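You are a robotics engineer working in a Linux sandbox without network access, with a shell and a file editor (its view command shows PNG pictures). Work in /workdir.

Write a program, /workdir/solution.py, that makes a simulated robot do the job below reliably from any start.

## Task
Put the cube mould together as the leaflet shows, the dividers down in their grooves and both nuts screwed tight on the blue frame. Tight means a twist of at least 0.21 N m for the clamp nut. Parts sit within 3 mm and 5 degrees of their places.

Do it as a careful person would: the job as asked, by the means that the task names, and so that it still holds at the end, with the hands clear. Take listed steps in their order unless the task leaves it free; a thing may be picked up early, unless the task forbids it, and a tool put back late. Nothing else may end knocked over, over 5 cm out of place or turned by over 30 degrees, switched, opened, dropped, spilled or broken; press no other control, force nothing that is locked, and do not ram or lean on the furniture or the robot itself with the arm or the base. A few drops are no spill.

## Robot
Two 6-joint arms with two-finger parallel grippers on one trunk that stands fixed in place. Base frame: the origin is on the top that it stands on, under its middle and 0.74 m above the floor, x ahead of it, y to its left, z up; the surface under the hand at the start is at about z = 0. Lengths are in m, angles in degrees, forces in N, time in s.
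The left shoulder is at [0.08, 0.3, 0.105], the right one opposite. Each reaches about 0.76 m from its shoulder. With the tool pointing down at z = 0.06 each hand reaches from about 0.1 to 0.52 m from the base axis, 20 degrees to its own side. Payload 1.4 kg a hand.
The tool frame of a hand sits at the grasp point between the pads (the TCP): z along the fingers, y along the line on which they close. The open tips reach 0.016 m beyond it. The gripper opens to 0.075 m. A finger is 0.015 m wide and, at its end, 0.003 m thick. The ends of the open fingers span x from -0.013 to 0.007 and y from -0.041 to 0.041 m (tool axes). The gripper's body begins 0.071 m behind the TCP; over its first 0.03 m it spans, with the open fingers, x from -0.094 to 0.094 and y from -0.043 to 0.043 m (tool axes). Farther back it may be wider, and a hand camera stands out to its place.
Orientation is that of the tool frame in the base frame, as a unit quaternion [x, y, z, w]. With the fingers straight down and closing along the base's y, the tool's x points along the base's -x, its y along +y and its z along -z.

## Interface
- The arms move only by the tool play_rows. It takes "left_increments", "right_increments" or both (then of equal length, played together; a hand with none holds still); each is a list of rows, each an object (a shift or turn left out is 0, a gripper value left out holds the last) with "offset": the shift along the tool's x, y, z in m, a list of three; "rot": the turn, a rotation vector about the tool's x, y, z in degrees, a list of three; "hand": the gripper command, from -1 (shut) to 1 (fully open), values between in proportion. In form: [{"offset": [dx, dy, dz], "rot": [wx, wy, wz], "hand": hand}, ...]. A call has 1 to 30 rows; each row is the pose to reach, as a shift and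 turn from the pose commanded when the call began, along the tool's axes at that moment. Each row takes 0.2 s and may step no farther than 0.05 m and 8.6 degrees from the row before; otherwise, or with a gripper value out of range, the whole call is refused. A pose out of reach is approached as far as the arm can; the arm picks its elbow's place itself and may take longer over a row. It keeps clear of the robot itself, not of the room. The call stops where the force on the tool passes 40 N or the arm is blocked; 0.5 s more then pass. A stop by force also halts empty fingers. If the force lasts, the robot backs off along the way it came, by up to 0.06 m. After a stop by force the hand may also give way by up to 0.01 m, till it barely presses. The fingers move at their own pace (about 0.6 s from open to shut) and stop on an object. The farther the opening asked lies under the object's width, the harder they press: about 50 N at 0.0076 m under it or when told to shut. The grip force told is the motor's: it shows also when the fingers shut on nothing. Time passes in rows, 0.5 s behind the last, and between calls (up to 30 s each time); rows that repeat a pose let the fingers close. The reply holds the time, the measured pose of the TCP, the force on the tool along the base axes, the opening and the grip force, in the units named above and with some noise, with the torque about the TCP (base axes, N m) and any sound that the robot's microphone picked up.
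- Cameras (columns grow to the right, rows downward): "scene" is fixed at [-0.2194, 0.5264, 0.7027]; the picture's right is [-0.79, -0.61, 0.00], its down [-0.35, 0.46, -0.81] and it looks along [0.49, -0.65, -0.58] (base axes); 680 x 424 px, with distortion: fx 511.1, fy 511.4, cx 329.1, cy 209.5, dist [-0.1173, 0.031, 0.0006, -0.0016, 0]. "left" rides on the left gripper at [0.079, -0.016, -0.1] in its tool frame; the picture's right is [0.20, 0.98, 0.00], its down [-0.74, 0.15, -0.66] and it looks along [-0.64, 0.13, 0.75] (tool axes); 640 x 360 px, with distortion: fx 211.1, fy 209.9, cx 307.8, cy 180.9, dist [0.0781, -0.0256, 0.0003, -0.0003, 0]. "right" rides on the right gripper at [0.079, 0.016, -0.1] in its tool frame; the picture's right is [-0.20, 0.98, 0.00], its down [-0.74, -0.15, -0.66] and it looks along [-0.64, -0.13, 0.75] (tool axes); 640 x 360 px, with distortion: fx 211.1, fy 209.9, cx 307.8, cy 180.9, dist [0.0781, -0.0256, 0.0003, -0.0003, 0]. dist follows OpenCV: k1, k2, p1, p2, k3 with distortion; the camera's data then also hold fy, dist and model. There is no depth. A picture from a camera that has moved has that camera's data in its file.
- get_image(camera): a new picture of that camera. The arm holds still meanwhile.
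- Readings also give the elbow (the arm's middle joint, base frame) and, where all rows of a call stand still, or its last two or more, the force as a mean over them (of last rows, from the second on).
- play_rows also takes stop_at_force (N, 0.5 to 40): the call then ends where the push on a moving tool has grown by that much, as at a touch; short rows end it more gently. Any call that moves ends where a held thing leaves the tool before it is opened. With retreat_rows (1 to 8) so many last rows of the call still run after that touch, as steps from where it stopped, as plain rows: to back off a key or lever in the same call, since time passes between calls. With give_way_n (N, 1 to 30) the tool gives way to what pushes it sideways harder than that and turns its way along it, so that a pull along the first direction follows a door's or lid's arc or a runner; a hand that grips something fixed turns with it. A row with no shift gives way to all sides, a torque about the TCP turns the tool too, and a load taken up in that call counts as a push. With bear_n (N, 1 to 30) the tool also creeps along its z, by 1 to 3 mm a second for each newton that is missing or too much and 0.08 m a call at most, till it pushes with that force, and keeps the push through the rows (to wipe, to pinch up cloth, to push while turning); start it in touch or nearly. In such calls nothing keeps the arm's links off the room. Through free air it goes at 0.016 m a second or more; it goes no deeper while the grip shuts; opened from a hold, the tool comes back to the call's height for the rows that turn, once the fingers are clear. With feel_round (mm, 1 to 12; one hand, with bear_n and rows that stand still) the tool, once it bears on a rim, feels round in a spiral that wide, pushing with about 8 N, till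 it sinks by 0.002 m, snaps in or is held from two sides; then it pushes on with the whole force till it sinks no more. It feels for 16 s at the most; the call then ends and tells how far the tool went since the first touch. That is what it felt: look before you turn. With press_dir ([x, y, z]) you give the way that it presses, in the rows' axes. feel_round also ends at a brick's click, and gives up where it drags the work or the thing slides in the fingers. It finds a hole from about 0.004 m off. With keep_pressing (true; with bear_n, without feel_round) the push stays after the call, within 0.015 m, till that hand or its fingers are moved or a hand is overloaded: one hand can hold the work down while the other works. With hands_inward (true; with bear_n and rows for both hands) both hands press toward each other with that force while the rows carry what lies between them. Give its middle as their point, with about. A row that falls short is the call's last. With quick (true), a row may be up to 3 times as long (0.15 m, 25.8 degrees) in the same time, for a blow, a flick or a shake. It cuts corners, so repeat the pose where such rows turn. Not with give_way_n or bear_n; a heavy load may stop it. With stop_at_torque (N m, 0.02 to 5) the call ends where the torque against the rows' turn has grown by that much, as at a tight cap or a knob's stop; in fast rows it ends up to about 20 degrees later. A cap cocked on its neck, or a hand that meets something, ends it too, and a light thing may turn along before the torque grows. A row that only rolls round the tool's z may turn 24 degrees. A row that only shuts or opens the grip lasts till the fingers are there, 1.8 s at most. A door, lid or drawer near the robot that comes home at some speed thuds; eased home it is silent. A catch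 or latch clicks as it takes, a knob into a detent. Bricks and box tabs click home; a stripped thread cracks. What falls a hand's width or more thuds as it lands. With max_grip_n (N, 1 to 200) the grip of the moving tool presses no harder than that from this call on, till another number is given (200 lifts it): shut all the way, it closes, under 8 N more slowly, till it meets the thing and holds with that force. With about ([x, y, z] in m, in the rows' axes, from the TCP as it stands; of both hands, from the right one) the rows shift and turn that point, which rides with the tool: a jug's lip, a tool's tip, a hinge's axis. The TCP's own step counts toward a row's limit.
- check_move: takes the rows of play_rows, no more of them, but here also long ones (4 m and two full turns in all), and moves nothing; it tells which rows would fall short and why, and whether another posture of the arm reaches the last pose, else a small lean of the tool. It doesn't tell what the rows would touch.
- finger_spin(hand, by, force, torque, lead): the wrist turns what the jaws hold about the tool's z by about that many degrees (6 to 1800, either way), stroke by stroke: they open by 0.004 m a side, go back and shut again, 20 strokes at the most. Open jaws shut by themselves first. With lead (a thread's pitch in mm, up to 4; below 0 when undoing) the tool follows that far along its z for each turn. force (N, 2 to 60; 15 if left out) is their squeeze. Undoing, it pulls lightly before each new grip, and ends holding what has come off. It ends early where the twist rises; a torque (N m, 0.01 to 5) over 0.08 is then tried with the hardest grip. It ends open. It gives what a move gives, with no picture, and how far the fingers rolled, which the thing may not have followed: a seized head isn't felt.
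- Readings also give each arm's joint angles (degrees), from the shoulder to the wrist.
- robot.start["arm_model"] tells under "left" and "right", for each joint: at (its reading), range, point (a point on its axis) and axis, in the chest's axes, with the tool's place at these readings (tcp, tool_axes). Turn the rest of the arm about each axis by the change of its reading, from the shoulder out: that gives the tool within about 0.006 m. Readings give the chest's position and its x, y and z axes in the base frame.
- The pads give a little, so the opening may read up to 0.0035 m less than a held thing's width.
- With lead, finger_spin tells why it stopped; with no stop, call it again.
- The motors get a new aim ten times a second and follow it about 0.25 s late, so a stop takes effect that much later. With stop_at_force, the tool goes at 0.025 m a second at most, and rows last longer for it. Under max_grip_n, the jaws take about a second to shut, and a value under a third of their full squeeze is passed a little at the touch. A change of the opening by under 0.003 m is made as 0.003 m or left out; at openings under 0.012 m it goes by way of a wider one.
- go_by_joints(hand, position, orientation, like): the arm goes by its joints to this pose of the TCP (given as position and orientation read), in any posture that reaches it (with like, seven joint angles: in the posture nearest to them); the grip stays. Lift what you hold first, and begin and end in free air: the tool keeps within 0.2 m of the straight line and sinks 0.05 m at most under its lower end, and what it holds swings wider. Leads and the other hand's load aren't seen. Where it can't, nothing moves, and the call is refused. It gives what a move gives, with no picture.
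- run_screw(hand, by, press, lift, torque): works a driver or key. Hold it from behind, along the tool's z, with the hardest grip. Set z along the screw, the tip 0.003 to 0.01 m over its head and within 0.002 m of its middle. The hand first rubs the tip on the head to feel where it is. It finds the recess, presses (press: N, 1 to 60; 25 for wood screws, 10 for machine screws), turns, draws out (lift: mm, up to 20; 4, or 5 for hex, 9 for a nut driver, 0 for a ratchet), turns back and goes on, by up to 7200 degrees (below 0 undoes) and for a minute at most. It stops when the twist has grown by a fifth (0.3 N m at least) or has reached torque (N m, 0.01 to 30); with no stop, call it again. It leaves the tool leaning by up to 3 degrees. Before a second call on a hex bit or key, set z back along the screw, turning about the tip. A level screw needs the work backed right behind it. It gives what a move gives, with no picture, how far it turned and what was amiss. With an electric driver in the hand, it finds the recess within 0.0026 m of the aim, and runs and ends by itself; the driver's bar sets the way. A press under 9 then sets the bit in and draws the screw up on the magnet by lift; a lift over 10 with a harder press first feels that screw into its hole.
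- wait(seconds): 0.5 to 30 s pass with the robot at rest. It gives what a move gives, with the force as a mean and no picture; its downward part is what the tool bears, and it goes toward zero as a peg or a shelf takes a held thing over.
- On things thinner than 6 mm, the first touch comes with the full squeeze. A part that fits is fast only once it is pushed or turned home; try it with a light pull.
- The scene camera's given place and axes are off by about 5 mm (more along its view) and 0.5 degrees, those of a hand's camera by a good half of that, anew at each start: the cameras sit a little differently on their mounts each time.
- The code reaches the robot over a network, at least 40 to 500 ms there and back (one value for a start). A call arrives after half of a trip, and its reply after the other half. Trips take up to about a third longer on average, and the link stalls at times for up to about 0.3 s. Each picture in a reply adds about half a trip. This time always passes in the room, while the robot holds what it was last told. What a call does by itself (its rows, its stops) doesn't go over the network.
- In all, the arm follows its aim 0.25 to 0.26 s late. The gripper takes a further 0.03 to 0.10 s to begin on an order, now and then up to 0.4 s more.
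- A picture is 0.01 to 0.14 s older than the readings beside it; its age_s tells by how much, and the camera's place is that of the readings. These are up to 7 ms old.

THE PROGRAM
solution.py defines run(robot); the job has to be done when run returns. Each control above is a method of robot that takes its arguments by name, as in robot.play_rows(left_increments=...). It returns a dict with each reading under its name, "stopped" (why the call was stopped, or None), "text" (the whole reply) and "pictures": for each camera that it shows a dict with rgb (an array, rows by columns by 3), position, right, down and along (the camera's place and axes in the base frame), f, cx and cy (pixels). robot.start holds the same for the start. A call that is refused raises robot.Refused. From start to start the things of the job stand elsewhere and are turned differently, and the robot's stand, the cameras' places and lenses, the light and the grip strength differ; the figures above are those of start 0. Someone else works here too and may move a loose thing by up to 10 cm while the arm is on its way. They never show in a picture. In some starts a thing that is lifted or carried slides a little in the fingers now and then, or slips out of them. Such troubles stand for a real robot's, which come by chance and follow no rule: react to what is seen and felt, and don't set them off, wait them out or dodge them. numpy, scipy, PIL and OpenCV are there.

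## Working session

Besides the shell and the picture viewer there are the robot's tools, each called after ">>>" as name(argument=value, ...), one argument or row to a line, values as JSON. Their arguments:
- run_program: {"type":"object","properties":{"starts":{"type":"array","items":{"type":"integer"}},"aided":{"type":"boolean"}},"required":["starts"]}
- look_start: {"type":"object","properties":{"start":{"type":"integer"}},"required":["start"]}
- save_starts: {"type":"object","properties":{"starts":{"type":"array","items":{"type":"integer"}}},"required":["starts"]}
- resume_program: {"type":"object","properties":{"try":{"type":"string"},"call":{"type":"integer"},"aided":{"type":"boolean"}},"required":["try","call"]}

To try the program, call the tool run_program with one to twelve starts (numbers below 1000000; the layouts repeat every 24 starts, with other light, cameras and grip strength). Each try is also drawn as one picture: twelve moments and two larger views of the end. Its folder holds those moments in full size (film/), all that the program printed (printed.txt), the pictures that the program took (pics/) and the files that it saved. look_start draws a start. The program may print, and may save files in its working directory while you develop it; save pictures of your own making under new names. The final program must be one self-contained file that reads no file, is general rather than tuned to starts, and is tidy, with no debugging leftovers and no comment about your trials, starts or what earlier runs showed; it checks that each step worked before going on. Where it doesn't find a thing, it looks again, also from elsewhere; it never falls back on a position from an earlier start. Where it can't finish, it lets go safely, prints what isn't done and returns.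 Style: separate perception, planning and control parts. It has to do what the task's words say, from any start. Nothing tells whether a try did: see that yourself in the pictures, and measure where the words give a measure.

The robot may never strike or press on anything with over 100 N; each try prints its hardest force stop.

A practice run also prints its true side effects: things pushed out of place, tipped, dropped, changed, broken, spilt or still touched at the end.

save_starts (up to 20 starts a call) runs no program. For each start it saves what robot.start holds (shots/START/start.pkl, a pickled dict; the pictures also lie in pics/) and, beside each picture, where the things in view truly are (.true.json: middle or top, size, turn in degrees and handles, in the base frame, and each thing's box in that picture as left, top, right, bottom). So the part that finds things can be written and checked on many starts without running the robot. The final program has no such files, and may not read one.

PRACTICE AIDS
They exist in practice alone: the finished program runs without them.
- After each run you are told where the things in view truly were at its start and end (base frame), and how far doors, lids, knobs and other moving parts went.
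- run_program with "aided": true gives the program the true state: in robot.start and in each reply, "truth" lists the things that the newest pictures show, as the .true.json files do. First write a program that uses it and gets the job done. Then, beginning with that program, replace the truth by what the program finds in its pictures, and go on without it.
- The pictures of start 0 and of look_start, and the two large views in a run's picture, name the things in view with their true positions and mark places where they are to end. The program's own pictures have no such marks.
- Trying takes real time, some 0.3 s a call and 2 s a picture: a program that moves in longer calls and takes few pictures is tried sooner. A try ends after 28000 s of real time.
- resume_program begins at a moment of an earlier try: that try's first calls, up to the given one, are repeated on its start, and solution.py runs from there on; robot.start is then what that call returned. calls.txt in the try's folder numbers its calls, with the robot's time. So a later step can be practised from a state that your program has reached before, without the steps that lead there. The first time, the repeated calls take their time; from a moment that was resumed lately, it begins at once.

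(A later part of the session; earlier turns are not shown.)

```bash
cd /workdir; cat src/d_search.py src/e_planning.py src/f_arm.py
```

```text
# ======================================================================================
# Perception: finding things on the table
# ======================================================================================

CELL = 4 * MM
WOOD, DARK, LIGHT, BLUE, BRASS = 1, 2, 4, 8, 16
TABLE_X, TABLE_Y = np.arange(-0.2, 0.96, CELL), np.arange(-0.96, 0.92, CELL)
GOOD_SCORE = 0.42


class Pattern:
    """How a thing that rests in a certain way looks: probes on it, and probes on the bare table round it.

    A group of probes is a tuple of points (x, y), the heights at one of which they show, and their colours.
    """

    def __init__(self, shape, rest, yaws, on, around):
        self.shape, self.rest, self.yaws, self.parts = shape, rest, np.array(yaws) * DEG, (on, around)


def lattice(xs, ys):
    return np.stack(np.meshgrid(xs, ys, indexing="ij"), axis=-1).reshape(-1, 2)


def some(points, count):
    return points[np.random.default_rng(0).permutation(len(points))[:count]]


def resting_pattern(shape, colours, yaws, rotation=np.eye(3), height=0.0):
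    rest = pose(rotation, Z * -(shape.solids.corners @ rotation[2]).min())
    bodies = sorted((apply(rest, body) for body in shape.solids.bodies), key=lambda body: -body[:, 2].max())
    low, high = np.vstack(bodies).min(0) - 0.014, np.vstack(bodies).max(0) + 0.014
    points = lattice(np.arange(low[0], high[0], 2 * MM), np.arange(low[1], high[1], 2 * MM))
    outside, tops = np.full(len(points), np.inf), np.zeros(len(points))
    for body in bodies:
        distance = Solids([prism(body[:, :2], -1, 1)]).distance(np.c_[points, np.zeros(len(points))])
        tops[(distance < -4.5 * MM) & (outside > 0)] = round(body[:, 2].max(), 3)
        outside = np.minimum(outside, distance)
    levels = np.unique(tops[tops > 0])
    on = [(some(points[tops == level], round(60 * np.mean(tops[tops > 0] == level))), (level,), colours)
          for level in levels]
    around = some(points[(outside > 5 * MM) & (outside < 12 * MM)], 60)
    return Pattern(shape, rest, yaws, on, [(around, (0.0, max(height, levels.max())), WOOD)])


def leaflet_pattern():
    def row(xs, up, colours):
        points = apply(BOARD, [(x, up, 0) for x in xs])
        return points[:, :2], (points[0, 2],), colours
    across, picture = np.linspace(-0.2, 0.2, 11), np.linspace(0.07, 0.185, 10)
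    on = [row(across, 0.01, LIGHT), row(across[[0, 1, 2, 3, 5, 6, 10]], 0.128, LIGHT), row(across[6:], 0.275, LIGHT),
          row(picture, 0.042, DARK | BLUE), row(picture, 0.08, DARK | BLUE),
          row(np.linspace(-0.06, 0.03, 8), 0.07, DARK | BLUE), row(np.linspace(-0.175, -0.115, 5), 0.185, DARK)]
    return Pattern(LEAFLET, np.eye(4), range(0, 360, 3), on, [(lattice(across, (-0.108, -0.118)), (0.0,), WOOD)])


HALF_TURN = range(0, 180, 3)
STANDING = {LEAFLET: leaflet_pattern(),
            BASE: resting_pattern(BASE, DARK, HALF_TURN),
            FRAME: resting_pattern(FRAME, BLUE, HALF_TURN),
            HOLDER: resting_pattern(HOLDER, DARK | BRASS, HALF_TURN, height=SLOT_FLOOR + WALL_HEIGHT),
            WALL: resting_pattern(WALL, LIGHT, HALF_TURN),
            NUT: resting_pattern(NUT, DARK, [0])}


class Overview:
    """A picture laid out over the table, without the parts that the robot and the known things hide."""

    def __init__(self, world, view):
        self.view, self.eye, self.maps = view, world.locate_camera(view)[0], {}
        colours = cv2.GaussianBlur(view.colours, (0, 0), 0.6)
        light = colours.mean(2)
        cool = (colours[..., 2] - colours[..., 0]) / (light + 0.05)
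        self.kinds = np.select([cool > 0.8, cool < -0.3, light < 0.36, cool < 0.18, light < 0.7],
                               [BLUE, BRASS, DARK, WOOD, DARK], LIGHT)
        pixels = lattice(np.arange(1, view.size[0], 3.0), np.arange(1, view.size[1], 3.0))
        rays = view.rays(pixels) @ self.eye[:3, :3].T
        points = self.eye[:3, 3] + rays * self.eye[2, 3] / np.maximum(-rays[:, 2:], 0.05)
        clear = ~world.hidden(view, self.eye, points, margin=3 * MM) & (-unit(rays)[:, 2] > 0.33)
        clear = clear.reshape(len(np.unique(pixels[:, 0])), -1).T
        self.clear = cv2.resize(clear.astype(np.float32), tuple(view.size))

    def sample(self, image, points):
        pixels = self.view.project(apply(inverse(self.eye), points)).astype(np.float32)
        return cv2.remap(image, pixels.reshape(-1, len(TABLE_Y) if len(points) > 30000 else 1, 2), None, cv2.INTER_LINEAR)

    def shows(self, points):
        """Which points of the table show in the picture."""
        return self.sample(self.clear, points).ravel() > 0.9

    def evidence(self, heights, colours):
        """A map of the table: 1 where these colours show at one of the heights, negative where others do, else 0."""
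        if (heights, colours) not in self.maps:
            image = np.where(self.kinds & colours, 1, -1.5).astype(np.float32) * self.clear
            cells = lattice(TABLE_X, TABLE_Y)
            layers = [self.sample(image, np.c_[cells, np.full(len(cells), height)]) for height in heights]
            self.maps[heights, colours] = np.max(layers, axis=0)
        return self.maps[heights, colours]

    def best_place(self, pattern):
        """The score and the pose at which a pattern fits best."""
        groups = [[(points, self.evidence(heights, colours)) for points, heights, colours in part]
                  for part in pattern.parts]
        border = int(max(np.linalg.norm(points, axis=1).max() for part in groups for points, _ in part) / CELL) + 2
        rows, columns = len(TABLE_X) - 2 * border, len(TABLE_Y) - 2 * border
        best = (0.0, None)
        for yaw in pattern.yaws:
            score = np.ones((rows, columns), np.float32)
            for part in groups:
                total = np.zeros_like(score)
                for points, evidence in part:
                    for row, column in (points @ turn(Z * yaw)[:2, :2].T / CELL).round().astype(int) + border:
                        total += evidence[row:row + rows, column:column + columns]
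                score *= np.maximum(total, 0) / sum(len(points) for points, _ in part)
            row, column = np.unravel_index(score.argmax(), score.shape)
            if np.sqrt(score[row, column]) > best[0]:
                best = np.sqrt(score[row, column]), flat_pose(TABLE_X[row + border], TABLE_Y[column + border], yaw)
        return best
# ======================================================================================
# Planning: free space and routes
# ======================================================================================

LIMIT_ROOM = 2.5 * DEG
FAR = 0.04
TRAVEL_ROOM = 0.014


class Space:
    """What one arm, with a given opening and perhaps a load, has to keep clear of."""

    def __init__(self, world, side, gap, ignored=(), load=None):
        self.world, self.side = world, side
        carried = [thing for thing in world.things if thing.parent == side]
        loads = [(thing.shape, world.local_pose(thing)) for thing in carried if thing not in ignored]
        self.hand = np.vstack([hand_balls(side, gap)] + [moved_balls(local, shape.balls)
                                                         for shape, local in loads + ([load] if load else [])])
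        self.obstacles = [(thing.shape.solids, world.pose(thing)) for thing in world.things
                          if thing not in carried and thing not in ignored]
        self.obstacles += [(TRUNK, np.eye(4))] + [(solids, np.eye(4)) for solids in PEDESTALS.values()]
        self.obstacles = [(solids, inverse(frame), apply(frame, solids.corners)) for solids, frame in self.obstacles]
        self.lows = np.array([corners.min(0) for *_, corners in self.obstacles]) - FAR
        self.highs = np.array([corners.max(0) for *_, corners in self.obstacles]) + FAR
        other = other_side(side)
        self.other_arm = arm_balls(world.true_frames(other, world.joints[other]))

    def clearance(self, joints, table=True, other_arm=True):
        """The least distance of the arm from anything, up to FAR."""
        frames = self.world.true_frames(self.side, joints)
        hand, links = moved_balls(frames[-1], self.hand), link_balls(frames)
        least = min(FAR, (hand[:, 2] - hand[:, 3]).min() + (0 if table else TRAVEL_ROOM))
        for rows in (hand, links):
            low, high = (rows[:, :3] - rows[:, 3:]).min(0), (rows[:, :3] + rows[:, 3:]).max(0)
            for index in np.flatnonzero(((low < self.highs) & (high > self.lows)).all(1)):
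                solids, local, _ = self.obstacles[index]
                if rows is hand or solids is not PEDESTALS[self.side]:
                    least = min(least, solids.clearance(moved_balls(local, rows), least))
        least = min(least, ball_gap(hand, links[:UPPER_ARM_BALLS]))
        if other_arm:
            least = min(least, ball_gap(np.vstack([hand[::4], links]), self.other_arm) - 0.02)
        return least

    def passable(self, start, end, rooms):
        """Whether the straight way in joint space is free; the room asked for may be less at its ends."""
        length = travel_length(start, end)
        count = int(length / 0.012) + 2
        for index in sorted(range(1, count), key=lambda index: -(index & -index)):
            share = index / count
            wanted = min(TRAVEL_ROOM, rooms[0] + 0.08 * share * length, rooms[1] + 0.08 * (1 - share) * length)
            if self.clearance(start + share * (end - start)) < wanted:
                return False
        return True

    def route(self, start, goal):
        """Joint angles to pass through from start to goal, or None."""
        first, last = self.clearance(start) - 1.5 * MM, self.clearance(goal) - 1.5 * MM
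        if self.passable(start, goal, (first, last)):
            return [goal]
        from_start, to_goal = [], []
        for via in self.detours(start, goal):
            if self.clearance(via) < TRAVEL_ROOM + 4 * MM:
                continue
            reached, reaching = self.passable(start, via, (first, FAR)), self.passable(via, goal, (FAR, last))
            if reached and reaching:
                return [via, goal]
            pairs = [(via, other) for other in to_goal] * reached + [(other, via) for other in from_start] * reaching
            for before, after in pairs[:4]:
                if self.passable(before, after, (FAR, FAR)):
                    return [before, after, goal]
            from_start += [via] * reached
            to_goal += [via] * reaching
        return None

    def detours(self, start, goal):
        """Postures above and nearer than the two ends, the shortest detours first."""
        random = np.random.default_rng(0)
        vias = []
        for share in random.choice([0.0, 0.5, 1.0], 400):
            tool = arm_frames(self.side, start + share * (goal - start))[-1]
            outward = unit((tool[:3, 3] - FOOT[self.side]) * (1, 1, 0))
            size = random.uniform(0.2, 1)
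            shift = Z * random.uniform(0.03, 0.16) - outward * random.uniform(0, 0.16) + random.normal(0, 0.025, 3)
            lean = np.cross(outward, Z) * random.uniform(-0.1, 0.6) + Z * random.normal(0, 0.4)
            via = arm_joints(self.side, pose(turn(lean * size ** 2) @ tool[:3, :3], tool[:3, 3] + shift * size))
            if joint_room(via) > LIMIT_ROOM:
                vias.append(via)
        return sorted(vias, key=lambda via: travel_length(start, via) + travel_length(via, goal))[:200]


def travel_length(start, end):
    """About how far the farthest part of the arm moves between two postures."""
    return np.linalg.norm((end - start) * (0.45, 0.4, 0.35, 0.25, 0.18, 0.14))


def parked(side):
    """The posture in which an arm waits, folded and turned away from the work."""
    outward = turn(Z * np.sign(FOOT[side][1]) * 75 * DEG)
    return arm_joints(side, pose(outward @ turn(-Y * 5 * DEG) @ DOWN, FOOT[side] + outward @ (0.2, 0, 0.185)))


# ======================================================================================
# Planning: where to look from
# ======================================================================================

def viewpoints(world, side, points, distances, random, room=0.025):
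    """Free postures from which the hand's camera sees the points, the most telling and nearest first."""
    middle, rated = points.mean(0), []
    swing = np.arctan2(*(middle - FOOT[side])[1::-1])
    mount = MOUNT[side]
    blockers = [(PALM, np.eye(4))] + [(FINGER, finger) for finger in finger_poses(world.gaps[side])]
    for _ in range(700):
        lean, yaw, roll = random.uniform((-10, -25, -115), (55, 25, 115)) * DEG
        rotation = turn(Z * swing) @ turn(-Y * lean) @ turn(X * yaw) @ turn(Z * roll) @ DOWN
        sight = mount[:3, :3] @ unit(np.array([random.uniform(-0.5, 0.5), random.uniform(-0.55, -0.3), 1]))
        tool = pose(rotation, middle - rotation @ (mount[:3, 3] + sight * random.uniform(*distances)))
        joints = world.joints_for(side, tool)
        if joint_room(joints) < LIMIT_ROOM or tool[2, 3] < TIP + room:
            continue
        local = apply(inverse(tool), points)
        seen = apply(inverse(mount), local)
        shown = (np.abs(seen[:, :2]) < seen[:, 2:] * (1.3, 0.76)).all(1)
        for solids, frame in blockers:
            shown &= ~solids.hide(apply(inverse(frame), local), apply(inverse(frame), mount[:3, 3]), 3 * MM)
        steepness = -(rotation @ sight)[2]
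        rated.append((0.5 * travel_length(world.joints[side], joints) - shown.mean() - 0.6 * steepness, joints))
    space = Space(world, side, world.gaps[side])
    return (joints for _, joints in sorted(rated, key=lambda entry: entry[0]) if space.clearance(joints) >= room)


# ======================================================================================
# Planning: grasps and transfers
# ======================================================================================

class Handling:
    """How a kind of thing is gripped: where on it, across which width, and how wide the fingers open."""

    def __init__(self, spots, yaws, leans, width, opening, release, lift):
        self.width, self.opening, self.release, self.lift = width, opening, release, lift
        self.grasps = []
        for (*spot, cost), yaw, lean in itertools.product(spots, yaws, leans):
            rotation = turn(Z * yaw * DEG) @ turn(Y * lean * DEG) @ DOWN
            grasp = pose(rotation, spot + rotation[:, 0] * 3 * MM)
            lowest = apply(grasp, FINGER.corners)[:, 2].min()
            self.grasps.append((raised(grasp, max(0.0, 1.5 * MM - lowest)), cost + (lean / 20) ** 2))


LEANS = (0, 12, -12, 24, -24, 36, -36, 48, -48)
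HANDLING = {
    WALL: Handling([(0, 0, 0.037, 0)], (0, 180), LEANS, WALL_WIDTH, 0.042, 0.028, 0.03),
    DIVIDER: Handling([(0, 0, 0.048, 0)], (90, -90), LEANS[:5], DIVIDER_THICK, 0.022, 0.014, 0.035),
    FRAME: Handling([(0, y, 0, 0) for y in (0.033, -0.033)], (0, 180), LEANS[:7], 0.016, 0.04, 0.026, 0.03),
    NUT: Handling([(0, 0, 0.02, 0)], range(0, 360, 20), LEANS, 2 * NUT_RADIUS, 0.052, 0.042, 0.03),
}


def hover_over(world, thing, tool):
    """The tool pose from which the open fingers go down onto a thing."""
    top = apply(world.pose(thing), thing.shape.solids.corners)[:, 2].max()
    return raised(tool, top + 0.016 - apply(tool, FINGER.corners)[:, 2].min())


def reach_cost(world, side, tools):
    """Grows as these tool poses come near the ends of the arm's reach; infinite beyond."""
    room = min(joint_room(world.joints_for(side, tool)) for tool in tools)
    return np.inf if room < LIMIT_ROOM else max(0.0, 1 - room / (12 * DEG)) ** 2


def crowding_cost(space, tools, needed, table=False):
    """Grows as the arm comes near other things at these tool poses; infinite if it is nearer than needed."""
    least = min(space.clearance(space.world.joints_for(space.side, tool), table, False) for tool in tools)
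    return np.inf if least < needed else 2 * max(0.0, 1 - least / 0.008) ** 2


class Transfer:
    """One arm's way of taking a thing from one pose to another."""

    def __init__(self, side, grasp, start, goal, approach, cost):
        self.side, self.grasp, self.start, self.goal, self.approach, self.cost = side, grasp, start, goal, approach, cost


def plan_transfer(world, thing, start, goals, approach, sides=SIDES, upright=False):
    """The best transfer to one of the goals, which are reached from approach above them; None if there is none."""
    handling, options = HANDLING[thing.shape], []
    for side, (grasp, cost) in itertools.product(sides, handling.grasps):
        if upright and tilt_of(grasp) > DEG:
            continue
        cost += reach_cost(world, side, [start @ grasp, raised(start @ grasp, handling.lift + 0.012)])
        for goal in goals if cost < np.inf else []:
            total = cost + reach_cost(world, side, [goal @ grasp, raised(goal @ grasp, approach)])
            if total < np.inf:
                options.append(Transfer(side, grasp, start, goal, approach, total))
    best, spaces = None, {}
    for option in sorted(options, key=lambda option: option.cost):
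        if best and option.cost >= best.cost:
            break
        for gap, frame, rise in ((handling.opening, start, handling.lift), (handling.release, option.goal, approach)):
            if (option.side, gap) not in spaces:
                spaces[option.side, gap] = Space(world, option.side, gap, [thing])
            tools = [raised(frame @ option.grasp, share * rise) for share in (0, 0.5, 1)]
            option.cost += crowding_cost(spaces[option.side, gap], tools, 2 * MM)
        if option.cost < (best.cost if best else np.inf):
            best = option
    return best


def withdrawn(side, tool):
    """A posture somewhat above this tool pose and nearer to the arm's foot."""
    outward = unit((tool[:3, 3] - FOOT[side]) * (1, 1, 0))
    postures = [arm_joints(side, pose(turn(np.cross(outward, Z) * lean * DEG) @ tool[:3, :3],
                                      tool[:3, 3] + Z * 0.05 - outward * 0.03)) for lean in range(0, 40, 5)]
    return next((joints for joints in postures if joint_room(joints) > LIMIT_ROOM), arm_joints(side, tool))


# ======================================================================================
# Control: one arm
# ======================================================================================

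ROW_SHIFT, ROW_TURN, MOST_ROWS = 0.04, 8 * DEG, 30
SIDEWAYS = np.array([1, 1, 0, 0, 0, 1])


class Trouble(Exception):
    """A step did not go as planned."""


class Arm:
    """Moves one arm. It keeps the pose last commanded (the aim), which has to lead the soft arm by its sag."""

    def __init__(self, robot, world, side):
        self.robot, self.world, self.side = robot, world, side
        self.skew, self.sag = np.zeros(6), np.zeros(6)
        self.note(robot.start)
        self.aim = self.measured

    def note(self, reply):
        self.measured = pose(Rotation.from_quat(reply[f"{self.side}_orientation"]).as_matrix(),
                             reply[f"{self.side}_position"])
        self.force = np.array(reply[f"{self.side}_ft_force"])
        self.moment = np.array(reply[f"{self.side}_moment"])
        self.world.gaps[self.side] = reply[f"{self.side}_finger_gap"]
        self.world.note_joints(self.side, arm_joints(self.side, self.measured) + self.skew)

    @property
    def gap(self):
        return self.world.gaps[self.side]

    @property
    def joints(self):
        return self.world.joints[self.side]

    @property
    def tool(self):
        """Where the tool really is."""
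        return self.world.pose(self.side)

    def look(self):
        view = self.world.view(self.side, self.robot.get_image(camera=self.side)["pictures"][self.side])
        self.skew = view.joints - arm_joints(self.side, self.measured)
        return view

    def play(self, aims, opening=None, **options):
        """Goes through the aims, one to a row, with rows in between where a step is too long."""
        aims = [aim for start, end in itertools.pairwise([self.aim] + aims) for aim in line(start, end, ROW_SHIFT)]
        grip = {} if opening is None else {"hand": float(np.clip(2 * opening / FULL_GAP - 1, -1, 1))}
        for first in range(0, len(aims), MOST_ROWS):
            batch = aims[first:first + MOST_ROWS]
            steps = [inverse(self.aim) @ aim for aim in batch]
            rows = [{"offset": step[:3, 3].tolist(), "rot": (turn_of(step) / DEG).tolist(), **grip} for step in steps]
            reply = self.robot.play_rows(**{f"{self.side}_increments": rows}, **options)
            self.note(reply)
            self.aim = batch[-1]
            if reply["stopped"] or "out of reach" in reply["text"]:
                self.aim = self.measured
                raise Trouble(f"the {self.side} arm was stopped: {reply['stopped'] or 'out of reach'}")

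    def grip(self, opening, **options):
        self.play([self.aim] * 4, opening, **options)

    def aim_at(self, joints):
        return displaced(arm_frames(self.side, joints - self.skew)[-1], self.sag)

    def aim_for(self, tool):
        """The aim that brings the tool really to this pose."""
        joints = self.world.joints_for(self.side, tool)
        if joint_room(joints) < 0.5 * DEG:
            raise Trouble(f"the {self.side} arm cannot reach there")
        return self.aim_at(joints)

    def follow(self, route, opening=None, pace=1.0):
        """Goes through postures, straight in joint space, easing into the last."""
        aims, start = [self.aim], self.joints
        for end in route:
            count = int(travel_length(start, end) / (0.004 * pace)) + 2
            fine = [self.aim_at(joints) for joints in np.linspace(start, end, count)]
            for index, (here, ahead) in enumerate(itertools.pairwise(fine)):
                shift, angle = separation(aims[-1], ahead)
                easing = min(pace, 0.25 + 0.05 * (count - index)) if end is route[-1] else pace
                if shift > ROW_SHIFT * easing or angle > ROW_TURN * easing:
                    aims.append(here)
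            aims.append(fine[-1])
            start = end
        self.play(aims[1:] + aims[-1:], opening)

    def travel(self, joints, opening=None, pace=1.0):
        """Goes to a posture by a free route."""
        route = Space(self.world, self.side, max(self.gap, opening or 0)).route(self.joints, joints)
        if route is None:
            raise Trouble(f"the {self.side} arm has no free route")
        self.follow(route, opening, pace)

    def trace(self, tools, step=0.01, opening=None, **options):
        """Takes the tool straight through these true poses."""
        aims = [self.aim] + [self.aim_for(tool) for tool in tools]
        aims = [aim for start, end in itertools.pairwise(aims) for aim in line(start, end, step)]
        self.play(aims + aims[-1:], opening, **options)

    def allow_for_miss(self, tool, gain=0.8):
        """Takes the tool's miss of this pose into the sag."""
        self.sag += gain * offset(tool, self.tool)

    def settle(self, tool, tolerance=1.2 * MM, tries=3):
        """Goes straight to a pose in free air and corrects the aim until the tool is really there."""
        for attempt in range(tries + 1):
            self.trace([tool])
            shift, angle = separation(self.tool, tool)
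            if shift + 0.03 * angle < tolerance or attempt == tries:
                break
            self.allow_for_miss(tool)

    def relax(self):
        """Stops pushing or carrying: the aim goes to where the arm is."""
        self.sag = np.zeros(6)
        self.play(line(self.aim, self.measured, 0.006))


def line(start, end, step):
    """Poses along the straight way between two poses, without the first."""
    shift, angle = separation(start, end)
    count = int(max(shift / step, angle / min(ROW_TURN, step * 5))) + 1
    return [blend(start, end, (index + 1) / count) for index in range(count)]
```

```bash
cd /workdir; cat dev/exp1.py dev/harness.py dev/S.py dev/mk.sh dev/mock.py
```

```text
class Job:
    def __init__(s,robot):
        s.robot=robot;s.world=w=World();s.arms={side:Arm(robot,w,side) for side in SIDES};s.random=np.random.default_rng(1)
        s.th={}
        for t in robot.start['truth']:
            if t['name'] in KINDS:
                sh=KINDS[t['name']]
                s.th.setdefault(sh.name,[]).append(w.put(Thing(sh),None,flat_pose(*t['centre'][:2],t['yaw']*DEG),resting(1,0.5)))
        s.base=s.th['base'][0]
        s.th['divider']=[w.put(Thing(DIVIDER),s.th['holder'][0],flat_pose(x,0,0,SLOT_FLOOR),spread((.5,1.5,.2),(.3,1.5,1))) for x in SLOTS]
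    def say(s,*a): print(f'[{s.robot.n}]',*a)
    def look(s,arm,things,limits=(12,7,4,2.5,2)):
        v=arm.look();ms=s.world.observe(v,things,limits)
        s.say('  look',' '.join(f'{m.thing.shape.name}:{m.agreeing.sum()}/{len(m.edges)}' for m in ms));return v
    def park(s,side): s.arms[side].travel(parked(side),FULL_GAP)
    def view(s,arm,thing,dist=(0.2,0.3),room=0.025):
        pts=apply(s.world.pose(thing),thing.shape.edges[::7,:3])
        arm.travel(next(viewpoints(s.world,arm.side,pts,dist,s.random,room)))
    def calibrate(s,side):
        arm=s.arms[side];w=s.world
        for k in range(4):
            pts=apply(w.pose(s.base),BASE.edges[::7,:3])
            c=list(itertools.islice(viewpoints(w,side,pts,(0.25,0.36) if k==0 else (0.16,0.3),s.random,0.035 if k==0 else 0.025),12))
            arm.travel(c[0] if k==0 else max(c,key=lambda q:min(np.abs(q-p)@(1,1,1,1,2,1) for p in seen)))
            seen=[arm.joints] if k==0 else seen+[arm.joints]
            v=s.look(arm,[s.base],(35,22,12,7,4,2.5,2) if k<2 else (12,7,4,2.5,2));w.observe_fingers(v)
        s.say(side,'zero',w.value((side,'zero'))/DEG)
    def pick(s,thing,p):
        w=s.world;arm=s.arms[p.side];h=HANDLING[thing.shape]
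        s.say('pick',thing.shape.name,p.side,round(tilt_of(p.grasp)/DEG),round(p.cost,1))
        s.park(other_side(p.side))
        hover=hover_over(w,thing,w.pose(thing)@p.grasp)
        arm.travel(w.joints_for(p.side,hover),h.opening)
        s.look(arm,[thing]+([thing.parent] if thing.parent else []))
        g=w.pose(thing)@p.grasp
        arm.settle(hover_over(w,thing,g),2*MM,1);arm.settle(g,1.5*MM,2)
        arm.grip(0)
        s.say('  shut',arm.gap,e6(arm.tool,g),arm.force)
        d=e6(inverse(w.pose(thing))@arm.tool,p.grasp)
        snapped=p.grasp@nudge(np.r_[d[0]*MM,0,d[2]*MM,0,d[4]*DEG,0])
        w.put(thing,p.side,inverse(snapped),spread((1,0.3,1),(0.4,1,0.4)))
        arm.sag[:]=0
        up=raised(arm.tool,h.lift+0.012);arm.trace([up]);arm.allow_for_miss(up,0.8)
        s.say('  lifted',arm.gap,'sag',arm.sag[:3]/MM,arm.sag[3:]/DEG,arm.force,arm.moment)
    def tool_for(s,thing,P): return P@inverse(s.world.local_pose(thing))
    def approach(s,thing,p,goal,others):
        w=s.world;arm=s.arms[p.side]
        arm.travel(w.joints_for(p.side,s.tool_for(thing,raised(goal(),p.approach))))
        w.loosen(thing,spread((1,0.1,1),(0.2,1,0.2)))
        s.look(arm,[thing]+others);s.say('  in hand',w.value(thing)[:3]/MM,w.value(thing)[3:]/DEG)
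    def work_in(s,arm,thing,entry,feet,level,sway,sizes=(0,1,1.3,1.6,2,2,2.5)):
        w=s.world
        for k,size in enumerate(sizes):
            t=np.arange(1,17)/8*2*np.pi
            ch=np.zeros((16,6));ch[:,0]=np.sin(t)*sway[0]*MM;ch[:,1]=np.sin(t+np.pi/2*(-1)**k)*sway[1]*MM;ch[:,5]=np.sin(t*1.5)*sway[2]*DEG
            P=[displaced(entry,np.r_[entry[:3,:3]@c[:3]*(1,1,0),c[3:]]*size) for c in ch] if size else []
            arm.trace([s.tool_for(thing,q) for q in P+[entry]],0.004 if size else 0.002)
            z=apply(w.pose(thing),feet)[:,2]-level
            s.say('   work',size,z/MM,e6(w.pose(thing),entry),arm.force)
            if z.max()<-0.002: return k
            arm.allow_for_miss(s.tool_for(thing,entry),0.6*SIDEWAYS)
        return None
    def seat(s,arm,thing,goal):
        w=s.world
        arm.trace([s.tool_for(thing,raised(goal,-0.005-max(arm.sag[2],0)))],0.005)
        s.say('  seated',e6(w.pose(thing),goal),arm.force)
    def release(s,thing,p,local,sigma):
        w=s.world;arm=s.arms[p.side];h=HANDLING[thing.shape]
        arm.relax()
        arm.grip(h.release)
        w.put(thing,s.base,local,sigma);w.loosen(s.base,resting(.3,.2)*(1,1,0,0,0,1))
        arm.trace([raised(arm.tool,0.05)])
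        s.look(arm,[s.base]+[t for t in w.things if t.parent is s.base])
        s.say('  placed',e6(w.local_pose(thing),local))
    def walls(s):
        w=s.world
        places=[flat_pose(0,PIN_Y,0,PLATE),flat_pose(0,-PIN_Y,np.pi,PLATE)]
        left=list(s.th['wall'])
        while left:
            opts=[(plan_transfer(w,t,w.pose(t),[w.pose(s.base)@pl],0.03),t,pl) for t in left for pl in places]
            p,t,pl=max([min([o for o in opts if o[0] and o[1] is t],key=lambda o:o[0].cost) for t in left],key=lambda o:o[0].cost)
            left.remove(t);places=[q for q in places if q is not pl]
            s.pick(t,p)
            goal=lambda:w.pose(s.base)@pl;arm=s.arms[p.side]
            s.approach(t,p,goal,[s.base]);arm.settle(s.tool_for(t,raised(goal(),0.021)))
            s.seat(arm,t,goal())
            s.release(t,p,pl,spread((.4,.4,.2),(.3,.1,.2)))
    def dividers(s,xs=GROOVES,repeat=3):
        w=s.world
        for t,x in zip(s.th['divider'],xs):
            p=plan_transfer(w,t,w.pose(t),[w.pose(s.base)@flat_pose(x,0,a,PLATE) for a in (0,np.pi)],0.07)
            if p is None: s.say('no plan');continue
            arm=s.arms[p.side]
            a=round(yaw_of(inverse(w.pose(s.base))@p.goal)/np.pi)*np.pi
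            def local():
                g=sorted([apply(w.local_pose(wl),(x*np.sign(w.local_pose(wl)[0,0]),-0.004,0.05)) for wl in s.th['wall']],key=lambda q:q[1])
                d=g[1]-g[0];m=(g[0]+g[1])/2
                return flat_pose(m[0],m[1],a+np.arctan2(-d[0],d[1]),PLATE)
            goal=lambda:w.pose(s.base)@local()
            s.pick(t,p)
            s.approach(t,p,goal,[s.base]+s.th['wall'])
            for rep in range(repeat):
                rooms={sg:joint_room(w.joints_for(p.side,s.tool_for(t,goal()@nudge(np.r_[0,0,0.054,-sg*12*DEG,0,0],np.array([0,sg*DIVIDER_WIDTH/2,0]))))) for sg in (1,-1)}
                ok=[sg for sg in rooms if rooms[sg]>2*DEG];sign=ok[rep%len(ok)]
                corner=np.array([0,sign*DIVIDER_WIDTH/2,0])
                def way(out,z,tilt): return goal()@nudge(np.r_[0,sign*out,WALL_HEIGHT+z,-sign*tilt*DEG,0,0],corner)
                top=PLATE+WALL_HEIGHT
                arm.settle(s.tool_for(t,way(-0.0015,0.004,12)))
                s.look(arm,[t,s.base]+s.th['wall'])
                k1=s.work_in(arm,t,way(-0.0015,-0.007,12),[corner],top,(2,0,0))
                k2=None
                if k1 is not None:
                    arm.trace([s.tool_for(t,way(0.0005,-0.008,11)),s.tool_for(t,way(0.001,-0.009,6))],0.003)
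                    k2=s.work_in(arm,t,way(0.001,-0.011,4),[corner,-corner],top,(2,0,0.7))
                s.say('RESULT divider',k1,k2)
                if k2 is not None:
                    arm.trace([s.tool_for(t,way(0,-0.018,0))],0.003)
                    if rep==repeat-1: break
                arm.trace([s.tool_for(t,way(0,0.02,0))],0.005);arm.allow_for_miss(s.tool_for(t,way(0,0.02,0)))
            if k2 is None: raise Trouble('x')
            s.seat(arm,t,goal())
            s.release(t,p,local(),spread((.4,.4,.5),(.5,.5,.5)))
    def frame(s,repeat=6):
        w=s.world;t=s.th['frame'][0]
        p=plan_transfer(w,t,w.pose(t),[w.pose(s.base)@flat_pose(0,0,a,0.062) for a in (0,np.pi)],0.046)
        pl=inverse(w.pose(s.base))@p.goal;goal=lambda:w.pose(s.base)@pl;arm=s.arms[p.side]
        s.pick(t,p)
        s.approach(t,p,goal,[s.base]+s.th['wall'])
        holes=np.array([(STUD_X,0,0),(-STUD_X,0,0)])
        for rep in range(repeat):
            arm.settle(s.tool_for(t,raised(goal(),0.037)))
            w.loosen(t,spread((.3,0.1,.3),(0.2,1,0.2)))
            s.look(arm,[t,s.base]+s.th['wall']);s.say('  in hand',w.value(t)[:3]/MM,w.value(t)[3:]/DEG)
            k=s.work_in(arm,t,raised(goal(),0.025),holes,STUD_TOP,(1.5,1.5,0.5))
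            s.say('RESULT frame',k)
            if k is not None and rep>=repeat-2: break
            arm.trace([s.tool_for(t,raised(goal(),0.046))],0.005);arm.allow_for_miss(s.tool_for(t,raised(goal(),0.046)))
        if k is None: raise Trouble('x')
        s.seat(arm,t,goal())
        s.release(t,p,pl,spread((.4,.4,.5),(.5,.2,.3)))
def run(robot):
    robot=Tape(robot)
    try:
        j=Job(robot)
        for side in SIDES:
            arm=j.arms[side];arm.follow([withdrawn(side,arm.measured)]);j.park(side)
        for side in SIDES: j.calibrate(side);j.park(side)
        j.walls()
        j.dividers()
        j.frame()
        for side in SIDES: j.park(side)
    except Exception: traceback.print_exc()
    finally: robot.dump()

# ---- development only ----
import pickle, time, traceback
np.set_printoptions(precision=2,suppress=True,linewidth=170)
class Tape:
    def __init__(s,robot):
        s.robot=robot;s.Refused=robot.Refused;s.start=robot.start;s.log=[('start',{},robot.start)];s.truth=robot.start.get('truth');s.n=0
    def __getattr__(s,name):
        def call(**kw):
            s.n+=1
            try: rep=getattr(s.robot,name)(**kw)
            except s.Refused as e:
                s.log.append((name,kw,('refused',str(e))));raise
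            s.log.append((name,kw,rep))
            if rep.get('truth'): s.truth=rep['truth']
            return rep
        return call
    def dump(s): pickle.dump(s.log,open('tape.pkl','wb'))
KINDS={'mould base':BASE,'grooved wall':WALL,'filling frame':FRAME,'clamp nut':NUT,'divider holder':HOLDER,'leaflet':LEAFLET}
def e6(A,B):
    """A relative to B in mm and degrees"""
    d=inverse(B)@A;return np.r_[d[:3,3]/MM,turn_of(d)/DEG].round(2)
import copyreg
def shape_named(n): return {s.name:s for s in (BASE,WALL,DIVIDER,FRAME,NUT,HOLDER,LEAFLET)}[n]
import sys,pickle,time,json,glob,os
sys.path.insert(0,'/workdir/dev')
from build import source
open('/tmp/S_src.py','w').write(source())
exec(compile(source(),'/tmp/S_src.py','exec'))
from mont import mont
np.set_printoptions(precision=4,suppress=True,linewidth=170)
def pics(run,tag=None,side=None):
    return [e for e in pickle.load(open(f'/workdir/runs/{run}/log.pkl','rb')) if e[0]=='pic' and (tag is None or e[2]==tag) and (side is None or e[1]==side)]
def lab(im,t):
    im=im.copy();cv2.putText(im,str(t),(3,14),0,0.5,(0,0,255),1);return im
def draw(view,matches,k=2,crop=None,w=None):
    im=(np.clip(view.colours*(190,158,108)/255,0,1)**0.8*255).astype(np.uint8)[:,:,::-1]
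    im=cv2.resize(im,None,fx=k,fy=k,interpolation=cv2.INTER_CUBIC);allp=[]
    for m in matches:
        if not len(m.edges): continue
        px=m.found-m.normals*np.where(np.isfinite(m.misses),m.misses,0)[:,None]
        for p,ok in zip(px,m.agreeing):
            if np.abs(p).max()<2000: cv2.circle(im,(int(((p[0]+.5)*k-.5)*16),int(((p[1]+.5)*k-.5)*16)),10,(0,255,0) if ok else (0,0,255),-1,cv2.LINE_AA,4)
        allp.append(px)
    if crop is not None:
        if len(crop)==2:
            c=np.median(allp[0],0) if allp else view.size/2
            x0=int(np.clip(c[0]-crop[0]/2,0,view.size[0]-crop[0]));y0=int(np.clip(c[1]-crop[1]/2,0,view.size[1]-crop[1]));crop=(x0,y0,x0+crop[0],y0+crop[1])
        im=im[int(crop[1]*k):int(crop[3]*k),int(crop[0]*k):int(crop[2]*k)]
    return im
KINDS={'mould base':'BASE','grooved wall':'WALL','mould divider':'DIVIDER','filling frame':'FRAME','clamp nut':'NUT','divider holder':'HOLDER','leaflet':'LEAFLET'}
def truth_things(w,truth,sig=(1,0.5)):
    out={}
    for t in truth:
        sh=globals().get(KINDS[t['name']])
        if sh is None: continue
        th=w.put(Thing(sh),None,flat_pose(t['centre'][0],t['centre'][1],t['yaw']*DEG,t['foot_top_z'][0]),resting(*sig))
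        out.setdefault(sh.name,[]).append(th)
    return out
def truth_all(i):
    out=[]
    for f in sorted(glob.glob(f'/workdir/shots/{i}/pics/*.true.json')):
        for t in json.load(open(f))['things']:
            if not any(u['name']==t['name'] and np.allclose(u['centre'],t['centre'],atol=2e-3) for u in out): out.append(t)
    return out
def layout(i):
    d=pickle.load(open(f'/workdir/shots/{i}/start.pkl','rb'));T=truth_all(i)
    w=World()
    for side in SIDES:
        w.joints[side]=parked(side);w.gaps[side]=0.075
    th=truth_things(w,[t for t in T if t['name']!='mould divider'])
    th['divider']=[w.put(Thing(DIVIDER),th['holder'][0],flat_pose(x,0,0,SLOT_FLOOR),resting(.5,.5)) for x in SLOTS]
    return w,th,d
def tape(run):
    return pickle.load(open(glob.glob(f'/workdir/runs/{int(run):03d}_*/tape.pkl')[0],'rb'))
def tim(L,n): return np.ascontiguousarray(list(L[n][2]['pictures'].values())[0]['rgb'][:,:,::-1])
def tape2(start,run='*'):
    return pickle.load(open(sorted(glob.glob(f'/workdir/runs/{run}_start{start}/tape.pkl'))[-1],'rb'))
def truth_of(L):
    T=[]
    for e in L:
        if isinstance(e[2],dict):
            for t in e[2].get('truth') or []:
                if not any(u['name']==t['name'] and np.allclose(u['centre'],t['centre'],atol=2e-3) for u in T): T.append(t)
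    return T
class Fake: pass
def replay(s,run='*'):
    """yields (world, things, view) for each picture of a calibration tape, with true things"""
    L=tape2(s,run);R=Fake();R.start=L[0][2];w=World();arms={d:Arm(R,w,d) for d in SIDES}
    T=truth_of(L)
    if not any(t['name']=='leaflet' for t in T): T+=[t for t in truth_all(s%24) if t['name']=='leaflet']
    th=truth_things(w,[t for t in T if t['name']!='mould divider'])
    th['divider']=[w.put(Thing(DIVIDER),th['holder'][0],flat_pose(x,0,0,SLOT_FLOOR),resting(.5,.5)) for x in SLOTS]
    v=w.view('scene',R.start['pictures']['scene']);yield w,th,v,0
    k={d:0 for d in SIDES}
    for n,(name,kw,rep) in enumerate(L):
        if name=='play_rows':
            for a in arms.values(): a.note(rep)
        elif name=='get_image':
            c=kw['camera'];v=w.view(c,rep['pictures'][c])
            if c in SIDES:
                arms[c].skew=v.joints-arm_joints(c,arms[c].measured)
                v.m=w.observe(v,th['base'],(35,22,12,7,4,2.5,2) if k[c]<2 else (12,7,4,2.5,2));w.observe_fingers(v);k[c]+=1
            yield w,th,v,n
#!/bin/bash
cd /workdir; cat src/*.py dev/harness.py "$@" > solution.py; python3 -c "import ast;ast.parse(open('solution.py').read())"
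"""kinematic stand-in for the robot: no contact, blank pictures"""
import sys
sys.path.insert(0,'/workdir/dev')
from S import *
class Mock:
    class Refused(Exception): pass
    def __init__(s,i):
        s.start=pickle.load(open(f'/workdir/shots/{i}/start.pkl','rb'));s.start['truth']=truth_all(i)
        s.T={d:pose(Rotation.from_quat(s.start[d+'_orientation']).as_matrix(),s.start[d+'_position']) for d in SIDES};s.gap={d:0.075 for d in SIDES};s.rows=0
    def reply(s):
        r={'stopped':None,'text':''}
        for d in SIDES: r.update({d+'_position':s.T[d][:3,3].tolist(),d+'_orientation':Rotation.from_matrix(s.T[d][:3,:3]).as_quat().tolist(),d+'_ft_force':[0,0,0],d+'_moment':[0,0,0],d+'_finger_gap':s.gap[d]})
        return r
    def play_rows(s,**kw):
        for d in SIDES:
            T0=s.T[d]
            for row in kw.get(d+'_increments',[]):
                T=T0@pose(turn(np.array(row['rot'])*DEG),row['offset']);a,b=separation(T,s.T[d]);assert a<0.05 and b<8.6*DEG,(a,b/DEG)
                s.T[d]=T;s.rows+=1
                if 'hand' in row: s.gap[d]=(row['hand']+1)/2*0.075
        return s.reply()
    def get_image(s,camera):
        p=dict(s.start['pictures'][camera]);p['rgb']=np.zeros_like(p['rgb'])+np.uint8([180,150,105])
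        if camera in SIDES:
            C=s.T[camera]@MOUNT[camera];p.update(position=C[:3,3],right=C[:3,0],down=C[:3,1],along=C[:3,2])
        return {'pictures':{camera:p}}
if __name__=='__main__':
    os.chdir('/tmp');ns={};exec(compile(open('/workdir/solution.py').read(),'/workdir/solution.py','exec'),ns)
    m=Mock(int(sys.argv[1]));ns['run'](m);print('rows',m.rows)
```

```bash
cd /workdir; cat dev/exp3.py | sed -n 1,201p | tail -75; cat /tmp/a.py /tmp/b.py; ls runs | tr '\n' ' '
```

```text
        pl=inverse(w.pose(s.base))@p.goal;goal=lambda:w.pose(s.base)@pl;arm=s.arms[p.side]
        s.pick(t,p)
        s.approach(t,p,goal,[s.base]+s.th['wall'])
        holes=np.array([(STUD_X,0,0),(-STUD_X,0,0)])
        for rep in range(repeat):
            arm.settle(s.tool_for(t,raised(goal(),0.037)))
            w.loosen(t,spread((.3,0.1,.3),(0.2,1,0.2)))
            s.look(arm,[t,s.base]+s.th['wall']);s.say('  in hand',w.value(t)[:3]/MM,w.value(t)[3:]/DEG)
            k=s.work_in(arm,t,raised(goal(),0.025),holes,STUD_TOP,(1.5,1.5,0.5))
            s.say('RESULT frame',k)
            if k is not None and rep>=repeat-2: break
            arm.trace([s.tool_for(t,raised(goal(),0.046))],0.005);arm.allow_for_miss(s.tool_for(t,raised(goal(),0.046)))
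        if k is None: raise Trouble('x')
        s.seat(arm,t,goal())
        s.release(t,p,pl,spread((.4,.4,.5),(.5,.2,.3)))

def run(robot):
    robot=Tape(robot)
    T=lambda n,x,y,a: dict(name=n,centre=[x,y,0],yaw=a)
    robot.start['truth']=[T('mould base',.304,-.065,-95),T('clamp nut',.409,-.094,0),T('clamp nut',.091,.116,0),T('divider holder',.217,-.32,-103),T('leaflet',.601,-.037,-93)]
    try:
        j=Job(robot);w=j.world
        for d in j.th['divider']: w.forget(d)
        parts=[w.put(Thing(WALL),j.base,pl,resting(.3,.2)) for pl in (flat_pose(0,PIN_Y,0,PLATE),flat_pose(0,-PIN_Y,np.pi,PLATE))]
        fr=w.put(Thing(FRAME),j.base,flat_pose(0,0,0,0.062),resting(.4,.2))
        for side,n in zip(('right','left'),j.th['nut']):
            j.calibrate(side);arm=j.arms[side];h=HANDLING[NUT]
            x=max((-STUD_X,STUD_X),key=lambda x:apply(w.pose(j.base),(x,0,0))[1]*(1 if side=='left' else -1))
            p=plan_transfer(w,n,w.pose(n),[w.pose(j.base)@flat_pose(x,0,a*DEG,0.078) for a in range(0,360,30)],0.028,[side],True)
            j.pick(n,p)
            at=lambda a,z=0:w.pose(j.base)@flat_pose(x,0,a*DEG,STUD_TOP+z)
            sp=Space(w,side,0.045,[n])
            ok=[a for a in range(-180,180,4) if reach_cost(w,side,[j.tool_for(n,at(a,0.012))])<0.6 and sp.clearance(w.joints_for(side,j.tool_for(n,at(a,0.012))))>0.008]
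            ok.sort(key=lambda a:-w.joints_for(side,j.tool_for(n,at(a,0.012)))[5])
            a0=ok[0];span=4*(len(ok)-1);j.say('start',a0,'span',span)
            p.approach=0.012
            j.approach(n,p,lambda:at(a0),[j.base,fr])
            arm.settle(j.tool_for(n,at(a0,0.004)))
            def state(tag): 
                e=offset(w.pose(n),at(a0));j.say(tag,e[:3]/MM,'tilt',round(tilt_of(w.pose(n))/DEG,1),'roll',round(arm.joints[5]/DEG,1),arm.force,arm.moment,arm.gap)
            j.look(arm,[n,j.base,fr]);state('above');j.say(w.local_pose(n)[:3,3]/MM)
            for z in (-6,-10,-13,-16,-19):
                arm.trace([j.tool_for(n,at(a0,z*MM))],0.002);state(f'down {z}')
            j.look(arm,[n,j.base,fr]);state('looked')
            for k in range(1,5):
                arm.trace([j.tool_for(n,at(a0-span/4*(k-1+u),-0.018)) for u in np.arange(1,9)/8],0.04);state(f'turn {k}')
            j.look(arm,[n,j.base,fr]);state('looked')
            if side=='right':
              for z in (-12,-8,-4):
                arm.trace([j.tool_for(n,at(a0-span,z*MM))],0.002);state(f'pull {z}')
            z=-0.014
            arm.trace([j.tool_for(n,at(a0-span,z))],0.002);state('rest')
            for k in range(14):
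                arm.grip(0.042)
                arm.trace([j.tool_for(n,at(a,z)) for a in np.linspace(a0-span,a0,int(span/7))[1:]],0.04)
                arm.grip(0,max_grip_n=15);state('shut')
                try: arm.trace([j.tool_for(n,at(a,z)) for a in np.linspace(a0,a0-span,int(span/7))[1:]],0.04,stop_at_torque=0.15);state('forth')
                except Trouble as e:
                    j.say(e,robot.log[-1][2]['text'].split('\n')[-2:]);state('stopped');break
                w.loosen(n,spread((1,.1,1.5),(.2,1,.2)));j.look(arm,[n,j.base,fr]);state('looked')
                j.say([t['centre'] for t in robot.truth if t['name']=='clamp nut'])
                z-=0.0008
            arm.grip(0.042);state('opened');j.say('aim-measured',e6(arm.aim,arm.measured));arm.aim=arm.measured
            here=yaw_of(inverse(w.pose(j.base))@w.pose(n))/DEG;here=a0-(a0-here)%360
            z=max(z,-0.0195);mid=a0-span/4
            arm.trace([j.tool_for(n,at(a,z)) for a in np.linspace(here,mid,30)[1:]],0.04)
            arm.grip(0,max_grip_n=200);state('shut hard')
            for k in range(1,40):
                arm.trace([j.tool_for(n,at(mid-3*k,z))],0.04);state(f'tighten {3*k}')
                if abs(arm.moment[2])>(0.45 if side=='right' else 0.8): break
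            r=robot.wait(seconds=1);j.say(r['text'].replace('\n','; ')[:700])
            arm.relax();state('relaxed')
            arm.grip(0.045,max_grip_n=200);w.put(n,j.base,flat_pose(x,0,0,0.088),resting(1,1));arm.trace([raised(arm.tool,0.03)]);j.park(side)
    except Exception: traceback.print_exc()
    finally: robot.dump()
exec(open('/workdir/dev/S.py').read())
cv2.setNumThreads(1)
R=[]
for s in range(int(sys.argv[1]),int(sys.argv[2])):
    for w,th,v,n in replay(s):
        if n>12: break
        allt=list(w.things)
        for shape in STANDING:
            # hide only things of earlier kinds, as a search in order would
            order=list(STANDING);before=order[:order.index(shape)]
            w.things=[t for t in allt if t.shape in before or (t.shape is DIVIDER and HOLDER in before)]
            left=list(th[shape.name])
            for k in range(len(left)):
                t0=time.time();sc,P=Overview(w,v).best_place(STANDING[shape]);dt=time.time()-t0
                if P is None: break
                t=min(left,key=lambda t:np.linalg.norm(w.pose(t)[:2,3]-P[:2,3]))
                d=np.linalg.norm(w.pose(t)[:2,3]-P[:2,3])/MM;a=wrap(yaw_of(P)-yaw_of(w.pose(t)),np.pi*(2 if shape is LEAFLET else 1))/DEG*(shape is not NUT)
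                R.append((s,n,v.camera,shape.name,sc,d,a,dt,P[:2,3]))
                if d>30: break
                left.remove(t);w.things.append(t)
        w.things=allt
pickle.dump(R,open(f'/tmp/R{sys.argv[1]}.pkl','wb'))
import pickle,numpy as np
R=pickle.load(open('/tmp/R24.pkl','rb'))+pickle.load(open('/tmp/R36.pkl','rb'))
for k in ('leaflet','base','frame','holder','wall','nut'):
  for sc in (True,False):
    r=[x for x in R if x[3]==k and (x[2]=='scene')==sc];good=[x for x in r if x[5]<30 and abs(x[6])<10];bad=[x for x in r if not(x[5]<30 and abs(x[6])<10)]
    g=[x for x in good if x[4]>.42]
    print(k,'scene' if sc else 'hand',len(r),'good>.42:',len(g),'starts',len({x[0] for x in g}),'d',np.percentile([x[5] for x in g],[50,100]).round(0),'a',np.abs([x[6] for x in g]).max().round(0),'t',np.mean([x[7] for x in r]).round(2),'bad',[(x[0],x[1],round(float(x[4]),2),int(x[5])) for x in sorted(bad,key=lambda x:-x[4])[:4]])
002_start1 004_start0 005_start7 006_start7 007_start7 008_start7 009_start7 010_start7 011_start7 012_start7 013_start24 013_start25 013_start26 013_start27 013_start28 013_start29 013_start30 013_start31 013_start32 013_start33 013_start34 013_start35 014_start36 014_start37 014_start38 014_start39 014_start40 014_start41 014_start42 014_start43 014_start44 014_start45 014_start46 014_start47 
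```

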